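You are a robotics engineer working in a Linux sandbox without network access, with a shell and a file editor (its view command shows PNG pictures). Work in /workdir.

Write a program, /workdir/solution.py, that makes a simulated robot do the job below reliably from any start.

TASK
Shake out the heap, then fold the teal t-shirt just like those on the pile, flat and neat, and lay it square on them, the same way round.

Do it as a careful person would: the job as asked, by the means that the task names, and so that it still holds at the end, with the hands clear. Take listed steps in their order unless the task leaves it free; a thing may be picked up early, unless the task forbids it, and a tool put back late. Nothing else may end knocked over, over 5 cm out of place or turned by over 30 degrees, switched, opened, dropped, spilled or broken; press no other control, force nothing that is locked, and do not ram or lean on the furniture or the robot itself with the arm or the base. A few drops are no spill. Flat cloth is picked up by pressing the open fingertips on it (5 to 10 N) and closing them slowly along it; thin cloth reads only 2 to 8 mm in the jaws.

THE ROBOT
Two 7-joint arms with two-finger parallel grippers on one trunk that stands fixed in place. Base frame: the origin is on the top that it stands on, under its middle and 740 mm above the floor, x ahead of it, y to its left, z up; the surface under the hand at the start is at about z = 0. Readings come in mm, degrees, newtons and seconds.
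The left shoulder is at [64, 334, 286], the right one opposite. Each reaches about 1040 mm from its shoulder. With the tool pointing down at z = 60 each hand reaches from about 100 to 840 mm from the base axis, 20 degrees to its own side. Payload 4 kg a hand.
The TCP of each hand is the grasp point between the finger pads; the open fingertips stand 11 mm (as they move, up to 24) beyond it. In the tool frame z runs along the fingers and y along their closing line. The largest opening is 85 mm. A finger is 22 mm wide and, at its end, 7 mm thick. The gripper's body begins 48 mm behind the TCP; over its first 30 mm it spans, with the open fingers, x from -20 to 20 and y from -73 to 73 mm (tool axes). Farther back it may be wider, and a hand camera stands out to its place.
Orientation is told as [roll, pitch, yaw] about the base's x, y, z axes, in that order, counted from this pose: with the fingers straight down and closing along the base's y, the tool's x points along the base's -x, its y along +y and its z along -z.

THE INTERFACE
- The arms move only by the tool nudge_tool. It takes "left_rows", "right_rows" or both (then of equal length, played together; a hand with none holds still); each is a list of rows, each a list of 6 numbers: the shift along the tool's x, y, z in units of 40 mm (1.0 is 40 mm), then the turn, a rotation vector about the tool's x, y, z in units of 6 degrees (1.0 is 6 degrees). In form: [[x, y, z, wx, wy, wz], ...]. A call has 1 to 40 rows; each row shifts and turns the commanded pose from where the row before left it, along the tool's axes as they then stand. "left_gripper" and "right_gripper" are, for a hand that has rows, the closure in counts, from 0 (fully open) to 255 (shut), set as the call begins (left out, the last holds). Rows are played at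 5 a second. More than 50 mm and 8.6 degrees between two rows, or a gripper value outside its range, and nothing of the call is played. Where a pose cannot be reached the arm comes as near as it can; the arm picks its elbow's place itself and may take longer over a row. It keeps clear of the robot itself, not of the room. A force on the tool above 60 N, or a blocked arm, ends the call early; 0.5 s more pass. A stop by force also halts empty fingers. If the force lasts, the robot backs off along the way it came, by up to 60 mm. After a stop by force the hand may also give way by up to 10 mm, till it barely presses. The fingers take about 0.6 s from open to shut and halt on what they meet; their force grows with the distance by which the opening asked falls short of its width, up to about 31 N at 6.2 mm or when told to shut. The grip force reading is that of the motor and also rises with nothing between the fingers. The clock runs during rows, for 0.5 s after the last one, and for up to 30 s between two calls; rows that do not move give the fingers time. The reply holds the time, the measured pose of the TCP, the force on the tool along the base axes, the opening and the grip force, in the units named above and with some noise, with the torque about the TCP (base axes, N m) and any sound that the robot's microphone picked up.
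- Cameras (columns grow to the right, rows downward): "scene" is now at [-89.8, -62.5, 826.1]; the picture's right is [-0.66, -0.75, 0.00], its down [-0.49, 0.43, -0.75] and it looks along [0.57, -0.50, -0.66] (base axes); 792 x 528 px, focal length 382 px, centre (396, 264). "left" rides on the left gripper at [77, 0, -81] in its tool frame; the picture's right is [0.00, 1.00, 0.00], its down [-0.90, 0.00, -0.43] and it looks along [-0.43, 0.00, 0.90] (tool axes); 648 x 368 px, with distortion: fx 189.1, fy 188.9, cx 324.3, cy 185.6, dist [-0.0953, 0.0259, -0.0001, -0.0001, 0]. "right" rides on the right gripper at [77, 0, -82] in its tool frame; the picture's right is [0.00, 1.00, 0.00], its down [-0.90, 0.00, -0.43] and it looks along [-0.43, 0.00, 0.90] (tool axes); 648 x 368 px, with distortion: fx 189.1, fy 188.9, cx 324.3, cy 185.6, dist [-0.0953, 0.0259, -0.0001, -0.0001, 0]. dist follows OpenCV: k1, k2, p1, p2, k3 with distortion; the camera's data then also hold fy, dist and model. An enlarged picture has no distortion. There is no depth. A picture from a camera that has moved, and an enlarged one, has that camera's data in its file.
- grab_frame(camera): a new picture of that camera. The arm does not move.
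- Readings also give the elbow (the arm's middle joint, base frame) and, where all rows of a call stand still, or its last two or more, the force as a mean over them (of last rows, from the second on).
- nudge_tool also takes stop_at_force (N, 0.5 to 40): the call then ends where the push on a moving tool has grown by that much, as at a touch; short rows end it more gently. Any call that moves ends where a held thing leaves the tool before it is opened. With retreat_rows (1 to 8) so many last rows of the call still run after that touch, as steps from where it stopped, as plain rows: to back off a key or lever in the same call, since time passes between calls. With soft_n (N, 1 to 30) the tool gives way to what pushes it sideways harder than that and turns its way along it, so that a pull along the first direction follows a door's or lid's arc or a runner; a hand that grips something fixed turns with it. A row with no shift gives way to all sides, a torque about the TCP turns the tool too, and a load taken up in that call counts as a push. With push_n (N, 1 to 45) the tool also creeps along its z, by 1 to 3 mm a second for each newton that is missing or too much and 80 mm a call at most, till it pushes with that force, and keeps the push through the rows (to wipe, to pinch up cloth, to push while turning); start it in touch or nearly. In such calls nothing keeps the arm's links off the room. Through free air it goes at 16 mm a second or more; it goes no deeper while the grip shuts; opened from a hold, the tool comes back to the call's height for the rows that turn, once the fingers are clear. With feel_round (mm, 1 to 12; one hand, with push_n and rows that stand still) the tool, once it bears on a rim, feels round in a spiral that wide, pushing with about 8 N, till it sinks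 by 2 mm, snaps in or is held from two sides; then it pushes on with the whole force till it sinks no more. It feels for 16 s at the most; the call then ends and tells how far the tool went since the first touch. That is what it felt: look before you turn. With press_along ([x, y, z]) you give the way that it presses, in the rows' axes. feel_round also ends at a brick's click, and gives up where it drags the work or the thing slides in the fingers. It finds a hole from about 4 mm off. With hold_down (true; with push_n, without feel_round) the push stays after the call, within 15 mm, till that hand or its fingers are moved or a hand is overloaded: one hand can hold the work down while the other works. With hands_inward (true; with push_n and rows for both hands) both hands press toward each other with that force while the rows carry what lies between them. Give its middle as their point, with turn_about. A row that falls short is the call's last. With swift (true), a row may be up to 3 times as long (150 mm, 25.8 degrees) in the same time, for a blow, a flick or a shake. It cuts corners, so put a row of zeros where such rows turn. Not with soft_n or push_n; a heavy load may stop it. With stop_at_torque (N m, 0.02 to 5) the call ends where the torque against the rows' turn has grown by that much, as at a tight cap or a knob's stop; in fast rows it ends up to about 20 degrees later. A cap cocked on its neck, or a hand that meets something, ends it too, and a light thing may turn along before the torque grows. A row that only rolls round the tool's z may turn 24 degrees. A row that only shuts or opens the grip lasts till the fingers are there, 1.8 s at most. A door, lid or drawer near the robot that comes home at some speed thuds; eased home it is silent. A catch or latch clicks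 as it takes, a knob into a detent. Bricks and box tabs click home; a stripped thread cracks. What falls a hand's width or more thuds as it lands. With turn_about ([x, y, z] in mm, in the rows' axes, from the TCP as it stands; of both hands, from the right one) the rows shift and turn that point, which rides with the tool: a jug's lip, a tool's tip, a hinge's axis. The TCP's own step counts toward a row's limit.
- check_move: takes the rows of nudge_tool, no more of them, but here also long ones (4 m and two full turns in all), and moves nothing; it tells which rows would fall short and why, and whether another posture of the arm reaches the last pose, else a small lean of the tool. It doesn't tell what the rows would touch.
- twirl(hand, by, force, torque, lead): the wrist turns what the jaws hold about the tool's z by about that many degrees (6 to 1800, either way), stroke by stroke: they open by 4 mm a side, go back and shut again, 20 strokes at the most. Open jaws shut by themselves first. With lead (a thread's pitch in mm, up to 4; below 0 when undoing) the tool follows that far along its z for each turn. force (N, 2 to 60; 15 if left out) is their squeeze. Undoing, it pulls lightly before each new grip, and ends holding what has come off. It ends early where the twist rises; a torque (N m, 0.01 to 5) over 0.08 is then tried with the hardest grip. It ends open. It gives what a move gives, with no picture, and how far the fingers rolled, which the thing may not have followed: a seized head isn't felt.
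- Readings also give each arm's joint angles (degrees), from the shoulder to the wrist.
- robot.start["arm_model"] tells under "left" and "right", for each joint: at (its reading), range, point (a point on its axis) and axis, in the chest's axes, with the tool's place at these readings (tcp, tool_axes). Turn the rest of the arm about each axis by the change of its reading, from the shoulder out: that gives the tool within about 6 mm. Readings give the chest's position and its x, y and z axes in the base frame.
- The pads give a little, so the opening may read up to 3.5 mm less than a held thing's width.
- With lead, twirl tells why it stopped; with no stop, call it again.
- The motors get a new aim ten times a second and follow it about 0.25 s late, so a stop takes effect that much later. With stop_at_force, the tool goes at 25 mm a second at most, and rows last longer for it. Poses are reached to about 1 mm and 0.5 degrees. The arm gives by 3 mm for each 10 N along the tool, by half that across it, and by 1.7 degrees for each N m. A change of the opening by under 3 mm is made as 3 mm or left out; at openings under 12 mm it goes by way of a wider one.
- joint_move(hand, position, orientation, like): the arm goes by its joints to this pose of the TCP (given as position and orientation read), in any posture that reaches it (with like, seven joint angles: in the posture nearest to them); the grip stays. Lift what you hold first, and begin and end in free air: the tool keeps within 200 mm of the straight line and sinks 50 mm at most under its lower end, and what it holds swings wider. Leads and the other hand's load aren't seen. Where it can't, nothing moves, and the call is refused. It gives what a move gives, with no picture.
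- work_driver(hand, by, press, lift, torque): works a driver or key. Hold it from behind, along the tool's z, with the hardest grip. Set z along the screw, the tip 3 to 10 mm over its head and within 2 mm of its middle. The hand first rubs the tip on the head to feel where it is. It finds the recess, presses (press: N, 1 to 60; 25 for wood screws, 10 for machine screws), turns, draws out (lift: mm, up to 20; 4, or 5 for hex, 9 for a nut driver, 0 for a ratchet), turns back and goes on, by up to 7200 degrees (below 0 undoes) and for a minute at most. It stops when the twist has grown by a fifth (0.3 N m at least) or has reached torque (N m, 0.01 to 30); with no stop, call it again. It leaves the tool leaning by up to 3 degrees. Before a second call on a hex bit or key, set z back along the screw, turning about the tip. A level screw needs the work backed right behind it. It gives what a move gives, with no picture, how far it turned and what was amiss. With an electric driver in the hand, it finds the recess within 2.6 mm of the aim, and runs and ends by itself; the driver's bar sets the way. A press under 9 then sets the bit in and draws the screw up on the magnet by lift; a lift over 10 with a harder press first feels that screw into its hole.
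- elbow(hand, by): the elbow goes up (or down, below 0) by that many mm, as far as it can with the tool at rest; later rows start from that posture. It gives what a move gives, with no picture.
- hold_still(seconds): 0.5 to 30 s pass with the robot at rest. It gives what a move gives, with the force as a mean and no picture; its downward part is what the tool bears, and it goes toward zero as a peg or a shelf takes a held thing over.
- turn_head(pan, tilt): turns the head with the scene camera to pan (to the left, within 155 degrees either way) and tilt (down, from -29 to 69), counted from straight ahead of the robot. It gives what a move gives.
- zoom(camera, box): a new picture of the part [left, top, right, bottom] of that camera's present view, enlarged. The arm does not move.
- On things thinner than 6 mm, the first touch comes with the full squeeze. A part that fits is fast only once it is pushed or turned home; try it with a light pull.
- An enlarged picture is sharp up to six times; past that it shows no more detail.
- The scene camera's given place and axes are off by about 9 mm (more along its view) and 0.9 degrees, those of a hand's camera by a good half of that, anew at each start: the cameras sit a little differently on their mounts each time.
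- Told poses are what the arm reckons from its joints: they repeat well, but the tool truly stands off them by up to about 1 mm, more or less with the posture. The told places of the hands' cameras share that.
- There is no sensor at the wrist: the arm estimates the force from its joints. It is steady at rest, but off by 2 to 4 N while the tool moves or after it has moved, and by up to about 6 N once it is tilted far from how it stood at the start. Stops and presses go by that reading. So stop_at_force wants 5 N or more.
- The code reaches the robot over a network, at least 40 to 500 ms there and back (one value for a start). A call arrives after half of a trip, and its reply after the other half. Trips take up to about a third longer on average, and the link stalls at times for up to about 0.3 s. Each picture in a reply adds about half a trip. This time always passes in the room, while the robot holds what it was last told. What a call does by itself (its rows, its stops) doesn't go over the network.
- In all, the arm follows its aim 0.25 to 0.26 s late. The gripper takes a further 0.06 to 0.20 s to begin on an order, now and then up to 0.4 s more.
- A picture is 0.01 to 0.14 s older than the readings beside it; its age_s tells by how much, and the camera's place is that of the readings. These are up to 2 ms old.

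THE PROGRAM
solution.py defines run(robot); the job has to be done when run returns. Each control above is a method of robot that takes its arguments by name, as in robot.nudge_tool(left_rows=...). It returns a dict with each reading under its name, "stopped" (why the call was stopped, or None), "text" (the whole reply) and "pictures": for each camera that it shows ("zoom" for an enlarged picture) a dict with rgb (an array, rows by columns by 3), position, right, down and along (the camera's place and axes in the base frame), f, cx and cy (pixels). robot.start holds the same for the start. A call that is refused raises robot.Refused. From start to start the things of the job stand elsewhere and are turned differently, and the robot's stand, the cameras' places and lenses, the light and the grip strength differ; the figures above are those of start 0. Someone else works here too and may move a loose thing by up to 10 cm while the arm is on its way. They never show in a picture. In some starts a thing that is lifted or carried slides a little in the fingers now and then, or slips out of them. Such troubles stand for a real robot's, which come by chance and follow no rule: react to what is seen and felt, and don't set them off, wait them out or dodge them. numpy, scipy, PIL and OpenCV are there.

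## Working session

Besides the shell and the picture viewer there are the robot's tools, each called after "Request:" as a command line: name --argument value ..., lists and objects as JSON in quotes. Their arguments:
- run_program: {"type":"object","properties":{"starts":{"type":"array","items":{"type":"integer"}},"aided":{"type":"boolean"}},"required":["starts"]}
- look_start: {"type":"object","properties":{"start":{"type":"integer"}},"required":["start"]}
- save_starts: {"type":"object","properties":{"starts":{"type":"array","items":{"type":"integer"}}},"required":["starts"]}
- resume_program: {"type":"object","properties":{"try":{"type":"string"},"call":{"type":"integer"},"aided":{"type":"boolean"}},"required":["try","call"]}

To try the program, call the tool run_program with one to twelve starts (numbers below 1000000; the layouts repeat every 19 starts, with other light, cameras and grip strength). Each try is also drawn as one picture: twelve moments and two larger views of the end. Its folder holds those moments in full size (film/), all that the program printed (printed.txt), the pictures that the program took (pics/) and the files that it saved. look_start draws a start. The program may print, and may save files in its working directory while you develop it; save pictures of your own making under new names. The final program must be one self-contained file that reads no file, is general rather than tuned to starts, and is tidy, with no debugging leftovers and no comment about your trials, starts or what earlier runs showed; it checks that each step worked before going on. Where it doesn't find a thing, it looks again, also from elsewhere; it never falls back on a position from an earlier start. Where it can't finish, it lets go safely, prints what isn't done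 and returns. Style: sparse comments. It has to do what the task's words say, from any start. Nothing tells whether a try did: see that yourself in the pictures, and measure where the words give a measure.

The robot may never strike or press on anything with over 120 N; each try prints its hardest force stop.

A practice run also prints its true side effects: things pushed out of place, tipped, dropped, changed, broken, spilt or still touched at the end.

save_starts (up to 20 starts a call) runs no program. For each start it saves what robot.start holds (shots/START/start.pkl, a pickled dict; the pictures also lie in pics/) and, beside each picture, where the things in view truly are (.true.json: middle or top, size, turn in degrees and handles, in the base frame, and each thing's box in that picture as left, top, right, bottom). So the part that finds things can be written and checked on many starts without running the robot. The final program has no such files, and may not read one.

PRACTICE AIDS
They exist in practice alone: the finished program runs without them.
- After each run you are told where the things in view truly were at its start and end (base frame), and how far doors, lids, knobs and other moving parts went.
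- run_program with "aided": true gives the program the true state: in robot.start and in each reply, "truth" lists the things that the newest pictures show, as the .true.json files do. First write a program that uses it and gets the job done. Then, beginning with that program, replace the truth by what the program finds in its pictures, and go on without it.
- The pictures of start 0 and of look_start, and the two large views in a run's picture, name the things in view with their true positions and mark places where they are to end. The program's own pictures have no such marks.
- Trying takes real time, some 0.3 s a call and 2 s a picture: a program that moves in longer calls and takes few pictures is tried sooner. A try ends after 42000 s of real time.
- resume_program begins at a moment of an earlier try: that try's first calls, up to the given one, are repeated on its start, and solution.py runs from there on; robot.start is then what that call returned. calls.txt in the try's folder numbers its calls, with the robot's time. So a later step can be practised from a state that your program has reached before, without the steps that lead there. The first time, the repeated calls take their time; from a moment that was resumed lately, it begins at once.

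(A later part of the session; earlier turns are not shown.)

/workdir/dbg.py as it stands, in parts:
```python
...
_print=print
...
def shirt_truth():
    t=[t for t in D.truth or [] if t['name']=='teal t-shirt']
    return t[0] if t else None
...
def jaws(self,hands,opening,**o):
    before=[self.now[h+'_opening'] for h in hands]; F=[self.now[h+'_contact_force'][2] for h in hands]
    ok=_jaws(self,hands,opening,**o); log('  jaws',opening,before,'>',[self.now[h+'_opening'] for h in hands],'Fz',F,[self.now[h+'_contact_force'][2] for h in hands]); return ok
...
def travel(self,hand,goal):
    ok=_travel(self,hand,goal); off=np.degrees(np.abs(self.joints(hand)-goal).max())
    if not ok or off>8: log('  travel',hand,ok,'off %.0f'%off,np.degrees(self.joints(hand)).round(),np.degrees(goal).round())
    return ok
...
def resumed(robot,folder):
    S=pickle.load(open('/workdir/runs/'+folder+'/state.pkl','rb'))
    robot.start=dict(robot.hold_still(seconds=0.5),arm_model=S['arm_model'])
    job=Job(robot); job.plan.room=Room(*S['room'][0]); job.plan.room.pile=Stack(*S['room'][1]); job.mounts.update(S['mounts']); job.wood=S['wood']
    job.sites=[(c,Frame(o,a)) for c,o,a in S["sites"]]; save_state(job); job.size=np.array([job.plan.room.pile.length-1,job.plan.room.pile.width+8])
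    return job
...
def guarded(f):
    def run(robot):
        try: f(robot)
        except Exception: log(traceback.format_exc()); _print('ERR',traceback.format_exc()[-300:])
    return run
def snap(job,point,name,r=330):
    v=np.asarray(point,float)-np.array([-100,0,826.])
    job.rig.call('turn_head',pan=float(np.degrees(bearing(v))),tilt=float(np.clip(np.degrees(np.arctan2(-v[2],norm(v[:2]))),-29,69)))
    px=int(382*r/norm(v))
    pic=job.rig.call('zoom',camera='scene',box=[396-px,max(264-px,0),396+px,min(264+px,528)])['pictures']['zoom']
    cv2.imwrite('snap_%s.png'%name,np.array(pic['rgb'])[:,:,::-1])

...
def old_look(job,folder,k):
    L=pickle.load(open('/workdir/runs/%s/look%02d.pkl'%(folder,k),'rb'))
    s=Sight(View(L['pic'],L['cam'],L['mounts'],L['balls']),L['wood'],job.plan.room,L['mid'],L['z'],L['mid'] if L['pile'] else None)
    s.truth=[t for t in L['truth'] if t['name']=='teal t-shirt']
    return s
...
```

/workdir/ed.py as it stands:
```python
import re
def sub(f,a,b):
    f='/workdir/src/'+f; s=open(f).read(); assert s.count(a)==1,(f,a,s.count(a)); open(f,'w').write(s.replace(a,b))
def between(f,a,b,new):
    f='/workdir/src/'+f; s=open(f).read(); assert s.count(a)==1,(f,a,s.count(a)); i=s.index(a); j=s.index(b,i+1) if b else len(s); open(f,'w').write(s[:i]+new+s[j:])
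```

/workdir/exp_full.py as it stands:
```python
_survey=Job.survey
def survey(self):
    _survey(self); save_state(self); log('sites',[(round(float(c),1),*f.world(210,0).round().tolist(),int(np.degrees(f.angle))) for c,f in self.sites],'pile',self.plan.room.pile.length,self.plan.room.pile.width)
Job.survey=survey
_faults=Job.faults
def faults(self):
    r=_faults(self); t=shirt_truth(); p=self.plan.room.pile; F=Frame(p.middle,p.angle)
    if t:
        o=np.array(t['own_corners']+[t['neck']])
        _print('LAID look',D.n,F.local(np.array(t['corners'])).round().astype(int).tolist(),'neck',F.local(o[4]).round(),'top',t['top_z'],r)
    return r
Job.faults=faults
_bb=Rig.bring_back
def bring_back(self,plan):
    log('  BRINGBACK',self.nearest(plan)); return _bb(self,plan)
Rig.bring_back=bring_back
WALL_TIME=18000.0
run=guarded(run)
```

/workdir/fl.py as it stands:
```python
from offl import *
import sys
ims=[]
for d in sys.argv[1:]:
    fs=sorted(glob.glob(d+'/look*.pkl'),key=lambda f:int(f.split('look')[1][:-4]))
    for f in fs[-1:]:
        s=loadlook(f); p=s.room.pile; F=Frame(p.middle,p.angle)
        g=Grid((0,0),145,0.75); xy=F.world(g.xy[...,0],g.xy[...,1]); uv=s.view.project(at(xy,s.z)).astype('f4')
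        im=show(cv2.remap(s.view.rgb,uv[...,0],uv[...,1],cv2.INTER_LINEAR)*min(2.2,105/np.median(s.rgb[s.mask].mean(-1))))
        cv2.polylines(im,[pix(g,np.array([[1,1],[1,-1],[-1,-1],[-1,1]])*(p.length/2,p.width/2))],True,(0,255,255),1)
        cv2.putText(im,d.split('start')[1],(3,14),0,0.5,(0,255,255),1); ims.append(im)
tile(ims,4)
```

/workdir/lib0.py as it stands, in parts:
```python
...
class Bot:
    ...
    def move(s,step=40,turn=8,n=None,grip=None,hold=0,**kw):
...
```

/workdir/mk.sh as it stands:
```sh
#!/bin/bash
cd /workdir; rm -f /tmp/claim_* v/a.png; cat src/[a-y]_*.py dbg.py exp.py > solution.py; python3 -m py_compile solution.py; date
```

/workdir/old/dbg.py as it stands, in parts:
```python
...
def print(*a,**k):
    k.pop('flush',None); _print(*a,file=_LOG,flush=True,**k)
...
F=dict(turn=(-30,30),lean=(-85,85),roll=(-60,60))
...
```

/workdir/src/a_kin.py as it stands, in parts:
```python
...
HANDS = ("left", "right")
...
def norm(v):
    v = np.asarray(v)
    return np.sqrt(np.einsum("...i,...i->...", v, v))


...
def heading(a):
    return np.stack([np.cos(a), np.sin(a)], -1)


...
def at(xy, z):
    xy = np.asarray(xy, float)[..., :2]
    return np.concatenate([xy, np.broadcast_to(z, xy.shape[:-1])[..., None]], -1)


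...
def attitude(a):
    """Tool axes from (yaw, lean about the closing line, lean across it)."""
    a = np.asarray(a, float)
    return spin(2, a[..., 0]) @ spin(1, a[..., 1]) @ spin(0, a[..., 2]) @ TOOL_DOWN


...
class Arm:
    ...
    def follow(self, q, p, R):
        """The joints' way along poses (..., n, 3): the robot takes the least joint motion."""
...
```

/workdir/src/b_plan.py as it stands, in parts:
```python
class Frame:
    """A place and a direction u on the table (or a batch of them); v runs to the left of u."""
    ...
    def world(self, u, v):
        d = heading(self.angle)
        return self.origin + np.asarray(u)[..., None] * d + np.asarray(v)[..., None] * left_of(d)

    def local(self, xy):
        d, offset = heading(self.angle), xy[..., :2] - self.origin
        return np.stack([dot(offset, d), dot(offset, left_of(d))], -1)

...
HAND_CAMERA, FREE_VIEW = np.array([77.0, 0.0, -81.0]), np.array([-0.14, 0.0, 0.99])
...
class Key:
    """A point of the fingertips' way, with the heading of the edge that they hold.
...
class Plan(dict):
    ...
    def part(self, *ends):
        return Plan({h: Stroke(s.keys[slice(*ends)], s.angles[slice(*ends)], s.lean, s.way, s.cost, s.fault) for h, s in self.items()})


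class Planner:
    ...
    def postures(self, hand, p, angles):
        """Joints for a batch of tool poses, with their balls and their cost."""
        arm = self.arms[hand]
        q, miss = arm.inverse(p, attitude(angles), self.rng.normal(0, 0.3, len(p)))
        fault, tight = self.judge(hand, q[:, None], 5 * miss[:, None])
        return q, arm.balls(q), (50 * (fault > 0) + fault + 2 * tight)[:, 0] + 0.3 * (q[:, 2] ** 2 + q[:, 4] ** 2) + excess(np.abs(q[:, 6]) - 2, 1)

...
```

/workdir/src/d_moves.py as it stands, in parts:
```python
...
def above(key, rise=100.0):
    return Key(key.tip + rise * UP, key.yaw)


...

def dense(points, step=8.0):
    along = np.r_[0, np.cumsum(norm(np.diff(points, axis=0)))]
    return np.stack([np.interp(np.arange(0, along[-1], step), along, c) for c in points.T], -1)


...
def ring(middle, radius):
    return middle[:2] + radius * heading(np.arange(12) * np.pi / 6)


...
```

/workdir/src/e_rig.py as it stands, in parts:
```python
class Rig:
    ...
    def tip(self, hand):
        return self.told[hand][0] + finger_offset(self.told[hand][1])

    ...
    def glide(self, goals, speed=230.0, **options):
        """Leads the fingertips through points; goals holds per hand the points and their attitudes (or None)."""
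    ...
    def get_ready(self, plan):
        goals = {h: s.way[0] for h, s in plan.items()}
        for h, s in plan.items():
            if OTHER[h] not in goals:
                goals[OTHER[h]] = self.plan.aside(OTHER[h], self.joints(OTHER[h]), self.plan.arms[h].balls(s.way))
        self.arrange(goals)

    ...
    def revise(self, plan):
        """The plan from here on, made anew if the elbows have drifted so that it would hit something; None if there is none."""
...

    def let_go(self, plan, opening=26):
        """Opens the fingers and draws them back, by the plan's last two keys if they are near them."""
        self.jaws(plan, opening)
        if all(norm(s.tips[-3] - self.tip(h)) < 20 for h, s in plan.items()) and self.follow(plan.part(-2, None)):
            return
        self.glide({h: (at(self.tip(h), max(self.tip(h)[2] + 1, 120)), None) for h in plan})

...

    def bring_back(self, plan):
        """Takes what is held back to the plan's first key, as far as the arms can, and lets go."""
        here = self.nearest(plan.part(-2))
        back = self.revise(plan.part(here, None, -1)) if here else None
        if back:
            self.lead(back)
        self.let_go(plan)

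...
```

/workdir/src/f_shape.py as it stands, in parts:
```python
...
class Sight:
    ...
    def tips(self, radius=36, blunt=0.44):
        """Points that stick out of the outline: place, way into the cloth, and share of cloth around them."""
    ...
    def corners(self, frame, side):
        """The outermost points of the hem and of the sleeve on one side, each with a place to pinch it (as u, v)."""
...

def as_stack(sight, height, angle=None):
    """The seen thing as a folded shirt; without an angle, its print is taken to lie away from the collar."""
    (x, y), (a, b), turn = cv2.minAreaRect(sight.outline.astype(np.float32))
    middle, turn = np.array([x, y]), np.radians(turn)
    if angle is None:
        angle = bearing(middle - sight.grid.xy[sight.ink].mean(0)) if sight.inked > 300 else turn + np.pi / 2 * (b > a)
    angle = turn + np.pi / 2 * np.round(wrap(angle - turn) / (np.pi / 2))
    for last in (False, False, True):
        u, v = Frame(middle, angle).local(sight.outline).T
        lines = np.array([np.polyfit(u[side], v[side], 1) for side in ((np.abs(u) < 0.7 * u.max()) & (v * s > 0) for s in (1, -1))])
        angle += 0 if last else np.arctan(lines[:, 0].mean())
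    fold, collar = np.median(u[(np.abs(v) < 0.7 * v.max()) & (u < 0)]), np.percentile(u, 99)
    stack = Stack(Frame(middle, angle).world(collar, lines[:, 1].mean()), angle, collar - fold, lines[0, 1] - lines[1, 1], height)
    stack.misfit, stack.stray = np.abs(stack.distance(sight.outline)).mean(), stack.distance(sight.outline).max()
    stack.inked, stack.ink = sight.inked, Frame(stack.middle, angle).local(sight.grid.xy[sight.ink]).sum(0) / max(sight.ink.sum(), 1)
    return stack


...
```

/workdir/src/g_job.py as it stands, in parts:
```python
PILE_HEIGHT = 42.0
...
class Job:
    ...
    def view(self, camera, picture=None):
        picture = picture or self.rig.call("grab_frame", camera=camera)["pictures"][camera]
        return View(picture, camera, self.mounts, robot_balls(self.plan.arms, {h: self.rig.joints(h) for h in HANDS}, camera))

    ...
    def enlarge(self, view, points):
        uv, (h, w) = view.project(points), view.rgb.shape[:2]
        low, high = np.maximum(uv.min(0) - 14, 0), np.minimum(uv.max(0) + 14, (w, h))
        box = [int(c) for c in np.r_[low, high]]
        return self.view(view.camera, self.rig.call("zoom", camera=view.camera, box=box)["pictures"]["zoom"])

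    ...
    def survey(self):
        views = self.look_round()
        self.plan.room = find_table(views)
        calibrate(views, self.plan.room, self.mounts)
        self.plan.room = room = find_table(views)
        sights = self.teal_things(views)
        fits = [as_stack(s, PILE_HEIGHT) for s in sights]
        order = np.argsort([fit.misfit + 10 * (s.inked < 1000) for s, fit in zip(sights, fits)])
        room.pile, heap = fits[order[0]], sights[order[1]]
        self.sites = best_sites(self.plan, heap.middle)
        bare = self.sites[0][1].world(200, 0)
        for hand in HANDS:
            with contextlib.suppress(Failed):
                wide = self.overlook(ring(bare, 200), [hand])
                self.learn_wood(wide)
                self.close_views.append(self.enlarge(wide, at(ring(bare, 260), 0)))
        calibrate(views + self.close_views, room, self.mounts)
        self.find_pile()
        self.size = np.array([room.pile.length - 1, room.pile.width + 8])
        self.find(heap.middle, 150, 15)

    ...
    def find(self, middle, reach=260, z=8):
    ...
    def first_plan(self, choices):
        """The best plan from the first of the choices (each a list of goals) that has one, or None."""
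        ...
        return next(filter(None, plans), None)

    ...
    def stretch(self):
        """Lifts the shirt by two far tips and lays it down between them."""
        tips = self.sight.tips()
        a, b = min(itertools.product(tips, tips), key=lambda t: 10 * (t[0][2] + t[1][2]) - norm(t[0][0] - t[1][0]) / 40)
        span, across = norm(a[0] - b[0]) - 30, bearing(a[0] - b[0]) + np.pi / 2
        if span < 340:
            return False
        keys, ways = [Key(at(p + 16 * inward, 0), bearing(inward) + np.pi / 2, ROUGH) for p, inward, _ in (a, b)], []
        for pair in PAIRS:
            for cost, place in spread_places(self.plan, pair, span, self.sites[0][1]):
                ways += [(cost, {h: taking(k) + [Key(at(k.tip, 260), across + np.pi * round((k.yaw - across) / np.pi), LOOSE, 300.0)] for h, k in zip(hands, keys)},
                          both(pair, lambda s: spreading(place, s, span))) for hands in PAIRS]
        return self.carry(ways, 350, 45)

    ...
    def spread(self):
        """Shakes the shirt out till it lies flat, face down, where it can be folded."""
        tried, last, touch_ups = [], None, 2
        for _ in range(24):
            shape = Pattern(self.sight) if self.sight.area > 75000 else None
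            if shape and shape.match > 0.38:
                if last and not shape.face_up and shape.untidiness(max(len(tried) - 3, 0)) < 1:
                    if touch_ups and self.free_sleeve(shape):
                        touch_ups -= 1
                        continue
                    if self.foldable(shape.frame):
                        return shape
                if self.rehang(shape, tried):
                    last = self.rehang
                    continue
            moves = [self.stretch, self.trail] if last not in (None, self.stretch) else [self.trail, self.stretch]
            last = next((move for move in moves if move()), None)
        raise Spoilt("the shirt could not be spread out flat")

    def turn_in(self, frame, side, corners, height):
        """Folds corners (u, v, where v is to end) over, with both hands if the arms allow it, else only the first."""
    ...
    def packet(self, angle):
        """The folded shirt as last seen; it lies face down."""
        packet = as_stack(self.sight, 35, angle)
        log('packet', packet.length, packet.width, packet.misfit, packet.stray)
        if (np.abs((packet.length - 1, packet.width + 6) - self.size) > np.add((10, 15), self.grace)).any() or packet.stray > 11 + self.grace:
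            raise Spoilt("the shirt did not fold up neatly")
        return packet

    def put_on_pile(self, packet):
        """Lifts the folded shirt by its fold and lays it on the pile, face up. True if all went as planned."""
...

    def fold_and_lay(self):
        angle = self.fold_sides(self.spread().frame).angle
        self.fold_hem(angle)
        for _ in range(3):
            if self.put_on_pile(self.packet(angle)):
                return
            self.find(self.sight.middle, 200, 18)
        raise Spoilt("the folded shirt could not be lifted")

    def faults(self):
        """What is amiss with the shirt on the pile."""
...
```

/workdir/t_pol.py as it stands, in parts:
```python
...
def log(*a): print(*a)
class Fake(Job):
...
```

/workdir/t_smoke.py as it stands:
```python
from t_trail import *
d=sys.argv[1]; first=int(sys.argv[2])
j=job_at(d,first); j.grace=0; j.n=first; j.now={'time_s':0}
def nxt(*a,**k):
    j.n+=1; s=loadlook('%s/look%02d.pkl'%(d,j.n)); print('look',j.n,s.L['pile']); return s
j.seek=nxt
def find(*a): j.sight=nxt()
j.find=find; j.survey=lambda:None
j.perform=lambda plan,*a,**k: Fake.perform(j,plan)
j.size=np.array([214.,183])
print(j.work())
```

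```bash
cd /workdir && cat > exp.py <<'EOF'
def run(robot):
    folder='044_start250'
    job=resumed(robot,folder); rig=job.rig; P=job.plan; pile=P.room.pile=as_stack(old_look(job,folder,12),PILE_HEIGHT); F=Frame(pile.middle,pile.angle)
    def report(name):
        snap(job,at(pile.middle,55),name,170); t=shirt_truth()
        _print(name,'top',t['top_z'],'mid',t['centre'][2],'open',t['lies_open'],np.c_[F.local(np.array(t['corners'])),np.array(t['corners'])[:,2]].round().astype(int).tolist())
    report('before')
    for name,pts in (('fold',[(-95,0)]),('fold2',[(-95,30),(-95,-30)]),('mid',[(-45,0),(5,0),(45,0)])):
        keys=[]
        for u,v in pts: keys+=[Key(at(F.world(u,v),125),F.angle,(15,25,3)),Key(at(F.world(u,v),57),F.angle,(15,25,3),50.0),Key(at(F.world(u,v),125),F.angle,(15,25,3),80.0)]
        plan=job.first_plan([[{h:keys} for h in HANDS]]); h=next(iter(plan))
        rig.get_ready(plan); rig.jaws([h],60)
        for i in range(len(pts)):
            rig.follow(plan.part(3*i,3*i+2)); _print('  F',rig.now[h+'_contact_force'],rig.now[h+'_position'][2]); rig.follow(plan.part(3*i+2,3*i+3))
        report(name)
    for way in (pile.angle+np.pi/2,pile.angle-np.pi/2):
        for h in HANDS:
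            n=1500; ang=np.c_[P.rng.normal(0,9,n),P.rng.normal(0,0.9,n),P.rng.normal(0,0.1,n)]; R=attitude(ang); ray=R@FREE_VIEW
            eye=at(pile.middle,50)-330*ray
            q,b,c=P.postures(h,eye-R@HAND_CAMERA,ang); c=c+20*norm(ray-np.r_[-heading(way)*.95,-.3])**2
            if c.min()<6 and rig.travel(h,q[c.argmin()]):
                w=job.view(h); z=job.enlarge(w,np.vstack([at(ring(pile.middle,140),0),at(ring(pile.middle,140),90)])); cv2.imwrite('side_%d.png'%(way*10),np.array(z.picture['rgb'])[:,:,::-1]); break
    _print(job.faults())
run=guarded(run)
EOF
./mk.sh
```

```text
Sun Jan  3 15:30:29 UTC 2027
```

Request:
resume_program --try "044_start250" --call 139 --aided true

```text
start 250: the program ran to its end; ended at 338 s after 1 calls; force stops 0; side effects: none; picture: runs/045_start250/film.png
truly, at the start (base frame, mm): teal t-shirt middle [219.0, -258.0, 32.0], its own corners (two of the hem, then the upper outer ends) [[291.0, -223.0, 1.0], [226.0, -258.0, 1.0], [137.0, -183.0, 1.0], [298.0, -308.0, 1.0]], the middle of its top edge [132.0, -266.0, 5.0], 20% lying open
truly, at the end (base frame, mm): teal t-shirt middle [353.0, 301.0, 59.0], its own corners (two of the hem, then the upper outer ends) [[285.0, 261.0, 50.0], [270.0, 271.0, 54.0], [352.0, 249.0, 73.0], [287.0, 308.0, 69.0]], the middle of its top edge [245.0, 260.0, 43.0], 25% lying open; folded teal t-shirt middle [345.0, 291.0, 31.0], turned 123.0 degrees; folded teal t-shirt middle [340.0, 286.0, 10.0], turned 121.0 degrees
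ERR le)
                                                                                  ~~~~~~~~^^^^^^^^^^^^^^^
  File "solution.py", line 1966, in old_look
    s.truth=[t for t in L['truth'] if t['name']=='teal t-shirt']
                        ~^^^^^^^^^
TypeError: 'NoneType' object is not iterable
```

```bash
cd /workdir && sed -i "s/for t in L\['truth'\] if/for t in L['truth'] or [] if/" dbg.py && ./mk.sh
```

```text
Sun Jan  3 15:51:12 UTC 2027
```

Request:
resume_program --try "044_start250" --call 139 --aided true

```text
start 250: the program ran to its end; ended at 424 s after 42 calls; force stops 0; side effects: none; picture: runs/046_start250/film.png
truly, at the start (base frame, mm): teal t-shirt middle [219.0, -258.0, 32.0], its own corners (two of the hem, then the upper outer ends) [[291.0, -223.0, 1.0], [226.0, -258.0, 1.0], [137.0, -183.0, 1.0], [298.0, -308.0, 1.0]], the middle of its top edge [132.0, -266.0, 5.0], 20% lying open
truly, at the end (base frame, mm): teal t-shirt middle [352.0, 301.0, 57.0], its own corners (two of the hem, then the upper outer ends) [[283.0, 261.0, 47.0], [269.0, 270.0, 48.0], [352.0, 250.0, 66.0], [285.0, 309.0, 63.0]], the middle of its top edge [243.0, 258.0, 43.0], 26% lying open; folded teal t-shirt middle [345.0, 291.0, 31.0], turned 123.0 degrees; folded teal t-shirt middle [340.0, 286.0, 10.0], turned 121.0 degrees
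before top 84.0 mid 59.0 open 0.25 [[-96, 79, 55], [-106, -77, 69], [102, -98, 53], [101, 69, 43]]
  F [1.4, -0.7, -0.7] 81.8
fold top 84.0 mid 59.0 open 0.26 [[-97, 78, 54], [-110, -77, 63], [103, -98, 53], [101, 69, 43]]
  F [1.0, 0.7, 0.4] 80.2
  F [0.2, -0.1, -0.9] 80.8
fold2 top 84.0 mid 59.0 open 0.26 [[-98, 77, 52], [-111, -79, 58], [102, -98, 53], [101, 69, 43]]
  F [1.2, 0.1, -0.6] 81.3
  F [1.3, 0.3, 1.9] 80.8
  F [0.8, 0.6, 0.8] 81.2
mid top 81.0 mid 57.0 open 0.26 [[-98, 77, 53], [-112, -79, 57], [103, -99, 52], [102, 69, 42]]
['its collar is not in the middle']
```

```bash
cd /workdir && ls runs/046_start250/*.png && python3 -c "
import cv2,glob,numpy as np
fs=['runs/046_start250/snap_before.png','runs/046_start250/snap_mid.png']+sorted(glob.glob('runs/046_start250/side*.png'))
ims=[cv2.imread(f) for f in fs]
ims=[cv2.resize(i,(int(i.shape[1]*380/i.shape[0]),380)) for i in ims]
cv2.imwrite('v/a.png',np.clip(np.hstack(ims)*1.5,0,255))"
```

```text
runs/046_start250/film.png
runs/046_start250/side_21.png
runs/046_start250/side_52.png
runs/046_start250/snap_before.png
runs/046_start250/snap_fold.png
runs/046_start250/snap_fold2.png
runs/046_start250/snap_mid.png[ WARN:0@0.089] global loadsave.cpp:1063 imwrite_ Unsupported depth image for selected encoder is fallbacked to CV_8U.
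```

View /workdir/v/a.png

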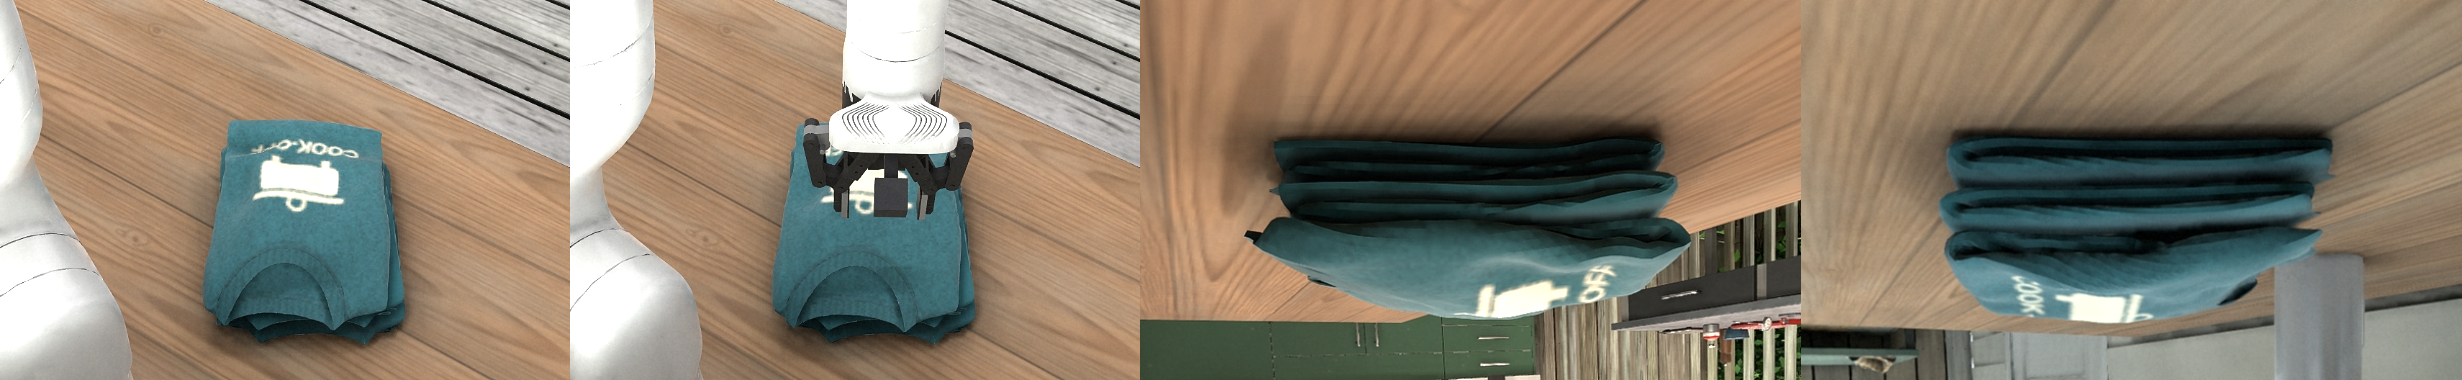

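```bash
cd /workdir && cat > pat_base.py <<'EOF'
def setup(robot,folder,k):
    job=resumed(robot,folder); rig=job.rig; P=job.plan; pile=P.room.pile=as_stack(old_look(job,folder,k),PILE_HEIGHT); F=Frame(pile.middle,pile.angle)
    def report(name):
        snap(job,at(pile.middle,55),name,170); t=shirt_truth()
        _print(name,'top',t['top_z'],'mid',t['centre'][2],'open',t['lies_open'],np.c_[F.local(np.array(t['corners'])),np.array(t['corners'])[:,2]].round().astype(int).tolist(),'own z',[c[2] for c in t['own_corners']])
    def pat(name,pts,z,opening,turn=0):
        keys=[]
        for u,v in pts: keys+=[Key(at(F.world(u,v),100),F.angle+turn,(15,25,3)),Key(at(F.world(u,v),z),F.angle+turn,(15,25,3),70.0),Key(at(F.world(u,v),100),F.angle+turn,(15,25,3),120.0)]
        plan=job.first_plan([[{h:keys} for h in HANDS]]); h=next(iter(plan)); f=[]
        rig.get_ready(plan); rig.jaws([h],opening)
        for i in range(len(pts)):
            rig.follow(plan.part(max(3*i-1,0),3*i+2)); f.append(rig.now[h+'_contact_force'][2])
        rig.follow(plan.part(-1,None)); _print('  F',f)
        report(name)
    def side():
        way=pile.angle+np.pi/2
        for h in HANDS:
            n=1500; ang=np.c_[P.rng.normal(0,9,n),P.rng.normal(0,0.9,n),P.rng.normal(0,0.1,n)]; R=attitude(ang); ray=R@FREE_VIEW
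            eye=at(pile.middle,50)-330*ray
            q,b,c=P.postures(h,eye-R@HAND_CAMERA,ang); c=c+20*norm(ray-np.r_[-heading(way)*.95,-.3])**2
            if c.min()<6 and rig.travel(h,q[c.argmin()]):
                w=job.view(h); z=job.enlarge(w,np.vstack([at(ring(pile.middle,140),0),at(ring(pile.middle,140),90)])); cv2.imwrite('side.png',np.array(z.picture['rgb'])[::-1,::-1,::-1]); break
    report('before')
    return job,pat,side
EOF
cat pat_base.py > exp.py; cat >> exp.py <<'EOF'
def run(robot):
    job,pat,side=setup(robot,'044_start250',12)
    pat('a',[(-50,0),(-20,0),(10,0),(40,0)],50,30)
    pat('b',[(-50,0),(-20,0),(10,0),(40,0)],44,30)
    pat('c',[(-65,0),(-35,0),(-5,0),(25,0)],40,75)
    pat('d',[(-65,0),(-35,0),(-5,0),(25,0)],43,20)
    side(); _print(job.faults())
run=guarded(run)
EOF
./mk.sh
```

```text
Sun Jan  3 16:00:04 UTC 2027
```

Request:
resume_program --try "044_start250" --call 139 --aided true

```text
start 250: the program ran to its end; ended at 450 s after 61 calls; force stops 0; side effects: none; picture: runs/047_start250/film.png
truly, at the start (base frame, mm): teal t-shirt middle [219.0, -258.0, 32.0], its own corners (two of the hem, then the upper outer ends) [[291.0, -223.0, 1.0], [226.0, -258.0, 1.0], [137.0, -183.0, 1.0], [298.0, -308.0, 1.0]], the middle of its top edge [132.0, -266.0, 5.0], 20% lying open
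truly, at the end (base frame, mm): teal t-shirt middle [355.0, 303.0, 55.0], its own corners (two of the hem, then the upper outer ends) [[283.0, 259.0, 46.0], [269.0, 272.0, 48.0], [357.0, 253.0, 64.0], [286.0, 311.0, 61.0]], the middle of its top edge [248.0, 257.0, 43.0], 27% lying open; folded teal t-shirt middle [345.0, 291.0, 31.0], turned 123.0 degrees; folded teal t-shirt middle [340.0, 286.0, 10.0], turned 121.0 degrees
before top 84.0 mid 59.0 open 0.25 [[-96, 79, 55], [-106, -77, 69], [102, -98, 53], [101, 69, 43]] own z [50.0, 54.0, 73.0, 69.0]
  F [6.9, 7.1, 7.1, 6.4]
a top 80.0 mid 57.0 open 0.26 [[-98, 79, 53], [-112, -79, 60], [103, -97, 52], [102, 72, 46]] own z [46.0, 48.0, 64.0, 64.0]
  F [12.7, 20.3, -0.2, 15.2]
b top 78.0 mid 56.0 open 0.26 [[-100, 78, 52], [-113, -78, 57], [104, -97, 52], [102, 73, 47]] own z [46.0, 48.0, 64.0, 61.0]
  F [2.5, 5.1, 5.7, 6.6]
c top 78.0 mid 55.0 open 0.26 [[-100, 78, 51], [-114, -78, 55], [103, -96, 52], [100, 75, 49]] own z [46.0, 48.0, 63.0, 60.0]
  F [14.0, 21.9, 20.3, 20.4]
d top 77.0 mid 55.0 open 0.27 [[-101, 80, 59], [-117, -79, 53], [95, -101, 47], [98, 73, 50]] own z [46.0, 48.0, 64.0, 61.0]
['its collar is not in the middle']
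```

```bash
cd /workdir; grep final runs/04[67]_start250/log.txt runs/044_start250/log.txt; OMP_NUM_THREADS=1 python3 fl.py runs/044_start250 runs/046_start250 runs/047_start250 && python3 -c "
import cv2,glob,numpy as np
a=cv2.imread('v/a.png'); a=a[:,:a.shape[1]*3//4]; i=cv2.imread('runs/047_start250/side.png'); H=a.shape[0]
i=cv2.resize(i,(int(i.shape[1]*H/i.shape[0]),H))
cv2.imwrite('v/a.png',np.hstack([a,np.clip(i*1.5,0,255).astype('u1')]))"
```

```text
runs/046_start250/log.txt:  143 final L 228 W 185 u -111 116 v -101 84 bulges [1.8 8.4 2.1] ink 0.89 [-31.3  -8.9] pile [-47.3   0.5] collar -26 creases 1.9
runs/047_start250/log.txt:  407 final L 226 W 186 u -114 112 v -102 84 bulges [1.8 8.3 1.8] ink 0.87 [-38.1  -8.3] pile [-47.3   0.5] collar -24 creases 2.2
runs/044_start250/log.txt: 2758 final L 224 W 183 u -110 115 v -97 85 bulges [2.4 9.2 3. ] ink 0.87 [-30.1  -5.4] pile [-47.3   0.4]
```

View /workdir/v/a.png

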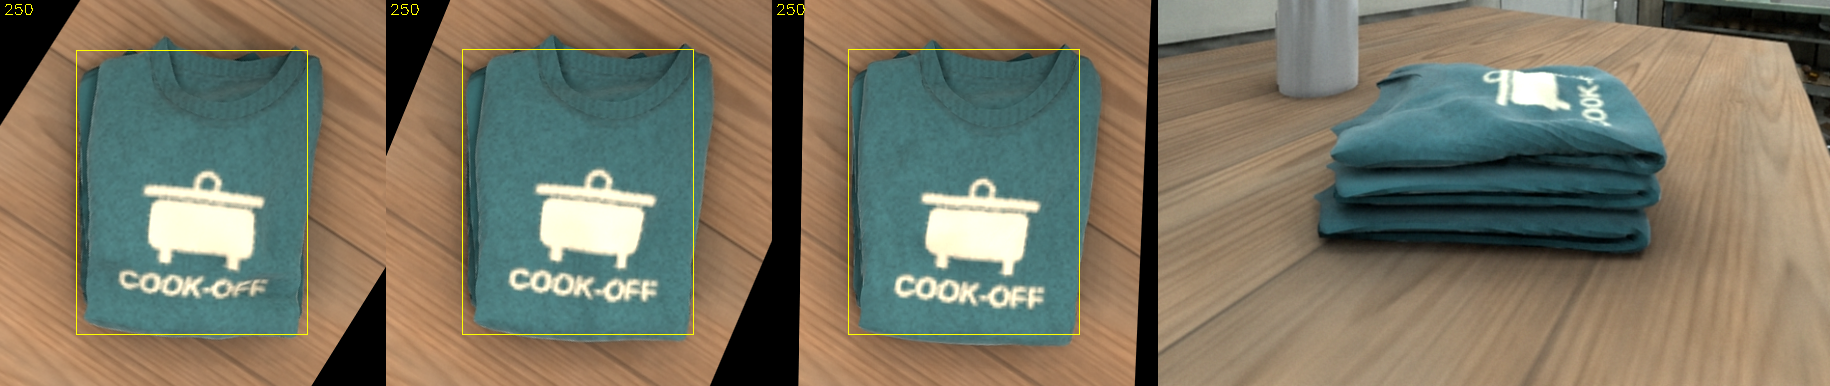

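```bash
cd /workdir && cat > e_tmp.py <<'EOF'
from ed import *
f='f_shape.py'; g='g_job.py'
sub('d_moves.py','''def dense(points''','''def patting(pile):
    """Keys that pat the shirt on the pile flat, from the collar toward the fold."""
    keys = [Key(at(pile.world(u, 0), pile.height + z), pile.angle, (25, 30, 4), speed)
            for u in (-70, -100, -130, -160, -115) for z, speed in ((58, 150.0), (6, 70.0), (58, 120.0))]
    return [above(keys[0], 45)] + keys


def dense(points''')
between('e_rig.py','    def let_go(self','    def bring_back','''    def rise(self, hands, height):
        self.glide({h: (at(self.tip(h), max(self.tip(h)[2] + 1, height)), None) for h in hands})

    def let_go(self, plan, opening=26):
        """Opens the fingers and draws them back, by the plan's last two keys if they are near them."""
        self.jaws(plan, opening)
        if not (all(norm(s.tips[-3] - self.tip(h)) < 20 for h, s in plan.items()) and self.follow(plan.part(-2, None))):
            self.rise(plan, 120)

    def release(self):
        """Opens both hands and raises them clear of the table."""
        for h in HANDS:
            with contextlib.suppress(self.robot.Refused):
                self.jaws([h], 60)
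                self.rise([h], 150)

    def touch(self, plan, opening):
        """Leads the empty fingers through a plan, if the arms get there."""
        with contextlib.suppress(Failed):
            self.get_ready(plan)
            self.jaws(plan, opening)
            way = self.revise(plan)
            if way:
                self.follow(way)
                self.rise(way, 140)

''')
sub(g,'''    def fold_and_lay(self):''','''    def pat_flat(self):
        plan = self.first_plan([[{h: patting(self.plan.room.pile)} for h in HANDS]])
        log('pat', bool(plan))
        if plan:
            self.rig.touch(plan, 34)

    def fold_and_lay(self):''')
sub(g,'''            if self.put_on_pile(self.packet(angle)):
                return
''','''            if self.put_on_pile(self.packet(angle)):
                return self.pat_flat()
''')
sub(g,'room.pile.length - 1, room.pile.width + 8','room.pile.length - 2, room.pile.width + 8')
sub(g,'(packet.length - 1, packet.width + 6) - self.size) > np.add((10, 15)','(packet.length, packet.width + 4) - self.size) > np.add((10, 14)')
sub(g,'''        tips = self.sight.tips()
''','''        tips = self.sight.tips()
        if len(tips) < 2:
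            return False
''')
sub(g,'''            last = next((move for move in moves if move()), None)
''','''            last = next((move for move in moves if move()), None)
            if not last:
                self.find(self.sight.middle)
''')
sub(f,'''        lines = np.array([np.polyfit(u[side], v[side], 1) for side in ((np.abs(u) < 0.7 * u.max()) & (v * s > 0) for s in (1, -1))])
''','''        lines = np.array([np.polyfit(u[side], v[side], 1) for side in flanks(u, v)])
''')
sub(f,'np.median(u[(np.abs(v) < 0.7 * v.max()) & (u < 0)])','np.median(u[flanks(v, u)[1]])')
sub(f,'''def as_stack(''','''def flanks(along, across):
    """Which points of a centred outline lie on its two opposite sides, away from the corners."""
    inner = np.abs(along) < 0.7 * along.max()
    return [inner & (s * (across - across[inner].mean()) > 0) for s in (1, -1)]


def as_stack(''')
EOF
python3 e_tmp.py; rm e_tmp.py
cat > t_pat.py <<'EOF'
from t_pol import *
for i in range(19):
    j=Fake(i,None); p=j.first_plan([[{h: patting(j.plan.room.pile)} for h in HANDS]])
    print(i,p and (list(p),round(p.cost,2),np.degrees(next(iter(p.values())).angles[2::3,1]).round()))
EOF
sed -i 's/^j.size=/j.touch=lambda p,o: Fake.perform(j,p)\nj.size=/' t_smoke.py
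OMP_NUM_THREADS=1 python3 t_pat.py > /tmp/o2 2>&1 & OMP_NUM_THREADS=1 python3 /workdir/t_smoke.py runs/044_start262 4 2>&1 | tail -14 | cut -c1-200; wait; cat /tmp/o2
```

```text
look 14 False
side -1 line [73.9 88.1] got [81.9 81.4] moves 1
strip 433.8071649608627 167.41819821801698 4.978961979986506 5.435093775623869 sides [np.float64(72.18740810206782), np.float64(72.14941918373205)] end 383.61432992172536
   perform cost 0.6 l [ 126. -220.   -1.]>[383.  48.  22.] r [ 201. -293.   -1.]>[459. -25.  22.]
look 15 False
packet 213.42239729351425 170.47564831543917 3.2924729275605142 1.8225466603725096
look 16 True
   perform cost 0.3 l [267. -66.   0.]>[471. 323.  58.] r [ 348. -148.    0.]>[449. 211.  58.]
pat True
   perform cost 0.1 l [339. 291. 100.]>[383. 282. 100.]
look 17 True
final L 232 W 176 u -115 117 v -89 87 bulges [2.9 5.8 2.9] ink 0.75 [-30.3   5. ] pile [-48.1   0. ] collar 2 creases 4.5
FAULTS []
[]
0 (['left'], np.float64(0.07), array([ 2.,  3.,  4.,  1., -0.]))
1 (['left'], np.float64(0.06), array([ 3.,  4., -1., -3.,  2.]))
2 (['left'], np.float64(0.07), array([-7., -9., -1.,  1.,  0.]))
3 (['left'], np.float64(0.1), array([-4., -8., -0.,  4.,  3.]))
4 (['left'], np.float64(0.07), array([1., 2., 1., 2., 1.]))
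5 (['left'], np.float64(0.2), array([  3.,  -3., -10.,  -9.,  -5.]))
6 (['left'], np.float64(0.05), array([-2.,  1., -3.,  1., -2.]))
7 (['left'], np.float64(0.05), array([ 1.,  1., -3., -1.,  4.]))
8 (['left'], np.float64(0.15), array([ 3., -0.,  4., 10.,  1.]))
9 (['left'], np.float64(0.07), array([ 2., -1.,  2., -2., -1.]))
10 (['right'], np.float64(0.06), array([ 1.,  2.,  2., -1., -2.]))
11 (['left'], np.float64(0.06), array([-1., -0.,  0., -5., -0.]))
12 (['left'], np.float64(0.07), array([ 2., -1.,  2., -2., -1.]))
13 (['left'], np.float64(0.06), array([-2., -2., -4., -4.,  1.]))
14 (['left'], np.float64(0.13), array([-1., -5., -2., -2., -5.]))
15 (['left'], np.float64(0.07), array([-4.,  4.,  2., -1.,  1.]))
16 (['left'], np.float64(0.19), array([ 6., -1.,  1.,  2.,  2.]))
17 (['left'], np.float64(0.12), array([ -3.,   3.,  -3., -11.,  -5.]))
18 (['left'], np.float64(0.07), array([ 1.,  3., -2., -1.,  2.]))
```

```bash
cd /workdir && for d in 251 254 257 261 263; do echo == $d; grep -B14 "SPOILT a side" runs/044_start$d/log.txt | grep -E "side |look|perform|jaws 0|SPOILT" | sed 's/np.float64//g' | cut -c1-190; done; grep -h -A6 -B12 "BRINGBACK" runs/044_start254/log.txt | cut -c1-200
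```

```text
== 251
 1864  perform at call 111 t 312 cost 0.0 l [559. 500.  -1.]>[565. 370.  20.] a[181.  -1.   1.]
 1917   jaws 0 [33.9] > [3.5] Fz [3.5] [4.2]
 2004 look 10 call 121 left mid [359.8 378.5] area 86372 ink 16 blind 0.00 eye [390. 347. 533.] 
 2005  perform at call 121 t 335 cost 0.0 l [303. 547.  -1.]>[311. 367.  20.] a[180.  -1.   1.]
 2176   jaws 0 [34.3] > [4.5] Fz [3.9] [5.9]
 2305 look 11 call 131 left mid [370.1 356.4] area 74464 ink 52 blind 0.00 eye [357. 354. 585.] 
 2305 side -1 line [66.5 89.7] got [ 68.2 105.9] moves 2
 2305 SPOILT a side did not fold straight
== 254
11544 look 59 call 743 right mid [ 482.7 -140.7] area 133436 ink 0 blind 0.00 eye [472. -90. 565.] 
11549  perform at call 743 t 2074 cost 0.3 l [ 721. -129.   -1.]>[659. -48.  10.] a[-9. 25.  9.] r [ 513. -365.   -1.]>[ 412. -235.   10.] a[-1.  0.  0.]
11590   jaws 0 [33.7, 34.0] > [3.3, 3.7] Fz [5.0, 5.5] [3.2, 5.8]
11643 look 60 call 757 right mid [ 455.7 -116.7] area 101880 ink 0 blind 0.00 eye [ 475. -129.  602.] 
11643 side 1 line [73.  91.6] got [52.  87.8] moves 1
11643 SPOILT a side did not fold straight
== 257
 4317  perform at call 189 t 570 cost 0.0 r [ 209. -108.   -1.]>[ 282. -187.   10.] a[179.  -6.   1.] l [373. 163.  -1.]>[531.  -9.  10.] a[179.  -2.   1.]
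 4408   jaws 0 [34.8, 33.9] > [6.9, 6.0] Fz [4.8, 7.7] [8.6, 7.1]
 4486 look 15 call 206 left mid [ 475.5 -107.3] area 108312 ink 0 blind 0.00 eye [445. -62. 518.] 
 4486 side 1 line [73.  90.5] got [78.8 86. ] moves 1
 4487  perform at call 206 t 620 cost 0.2 r [ 388. -306.   -1.]>[ 320. -234.   20.] a[ 0. -2. -1.] l [ 673. -162.   -1.]>[519.   2.  20.] a[170. -27.  -9.]
 4527   jaws 0 [33.9, 34.8] > [3.9, 2.7] Fz [7.2, 5.8] [7.9, 2.4]
 4607 look 16 call 218 left mid [444.  -83.7] area 65632 ink 0 blind 0.00 eye [446. -73. 526.] 
 4607 side -1 line [71.6 90.8] got [68.4 75.2] moves 1
 4607 SPOILT a side did not fold straight
== 261
 7110 look 26 call 389 right mid [-451.4  -81.1] area 142288 ink 0 blind 0.05 eye [-508. -119.  530.] 
 7124  perform at call 389 t 1034 cost 2.0 l [-502. -285.   -1.]>[-396. -229.   10.] a[170. -35.  -8.] r [-695.  -95.   -1.]>[-495.   10.   10.] a[182.  28.  -2.]
 7209   jaws 0 [34.4, 34.0] > [5.2, 3.2] Fz [6.6, 0.8] [4.7, 3.1]
 7291 look 27 call 405 right mid [-407.5  -62.7] area 99924 ink 0 blind 0.00 eye [-439.  -95.  533.] 
 7291 side 1 line [73.  89.9] got [59. 69.] moves 1
 7291 SPOILT a side did not fold straight
== 263
 1471  perform at call 103 t 328 cost 0.7 r [-272. -302.   -1.]>[-244. -197.   10.] a[179.   6.  -3.] l [-574. -264.   -1.]>[-539. -131.   10.] a[ 12. -35.   9.]
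 1622   jaws 0 [33.8, 33.8] > [4.2, 6.5] Fz [6.5, 5.8] [3.7, 4.2]
 1738 look 8 call 119 right mid [-398.3  -82.7] area 102184 ink 4 blind 0.00 eye [-401.  -91.  535.] 
 1738 side 1 line [73.  90.5] got [70.7 73. ] moves 1
 1738 SPOILT a side did not fold straight
 7438   jaws 26 [7.0, 5.9] > [26.3, 25.9] Fz [4.7, 1.7] [1.5, -1.0]
 7454  done True call 366 t 1036
 7460 look 30 call 370 left mid [376.7 171.7] area 37992 ink 5392 blind 0.00 eye [383. 187. 574.] 
 7460 final L 226 W 184 u -118 108 v -87 97 bulges [2.3 1.8 1.9] ink 0.91 [-36.6 -11. ] pile [-48.8   0. ]
 7460 FAULTS ['its collar is rolled under']
 7460 > take_back
 7460 > trail
 7461  perform at call 370 t 1042 cost 0.9 r [321. 136.  46.]>[575. -19.  15.] a[173.  -4.   2.]
 7518   jaws 0 [45.5] > [3.3] Fz [7.2] [1.3]
 7574   revise True 3.0672906346703783
 7575   revise True 3.0672906346703783
 7576   revise True 3.0672906346703783
 7576   BRINGBACK 5
 7577   revise True 3.0977644920176957
 7577   revise True 3.0977644920176957
 7578   revise True 3.0977644920176957
 7626   jaws 26 [3.3] > [25.9] Fz [-0.9] [0.1]
 7631  done False call 378 t 1066
 7644 look 31 call 386 right mid [ 377.  -511.4] area 29508 ink 3388 blind 0.00 eye [ 404. -531.  527.] 
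```

```bash
cd /workdir && sed -i 's/^WALL_TIME=.*/WALL_TIME=20000.0/' exp_full.py && cp exp_full.py exp.py && ./mk.sh && mkdir -p old/r048 && cp -r src/* old/r048/ && grep -c pat_flat solution.py && tail -2 solution.py
```

```text
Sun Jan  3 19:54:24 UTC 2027
2
WALL_TIME=20000.0
run=guarded(run)
```

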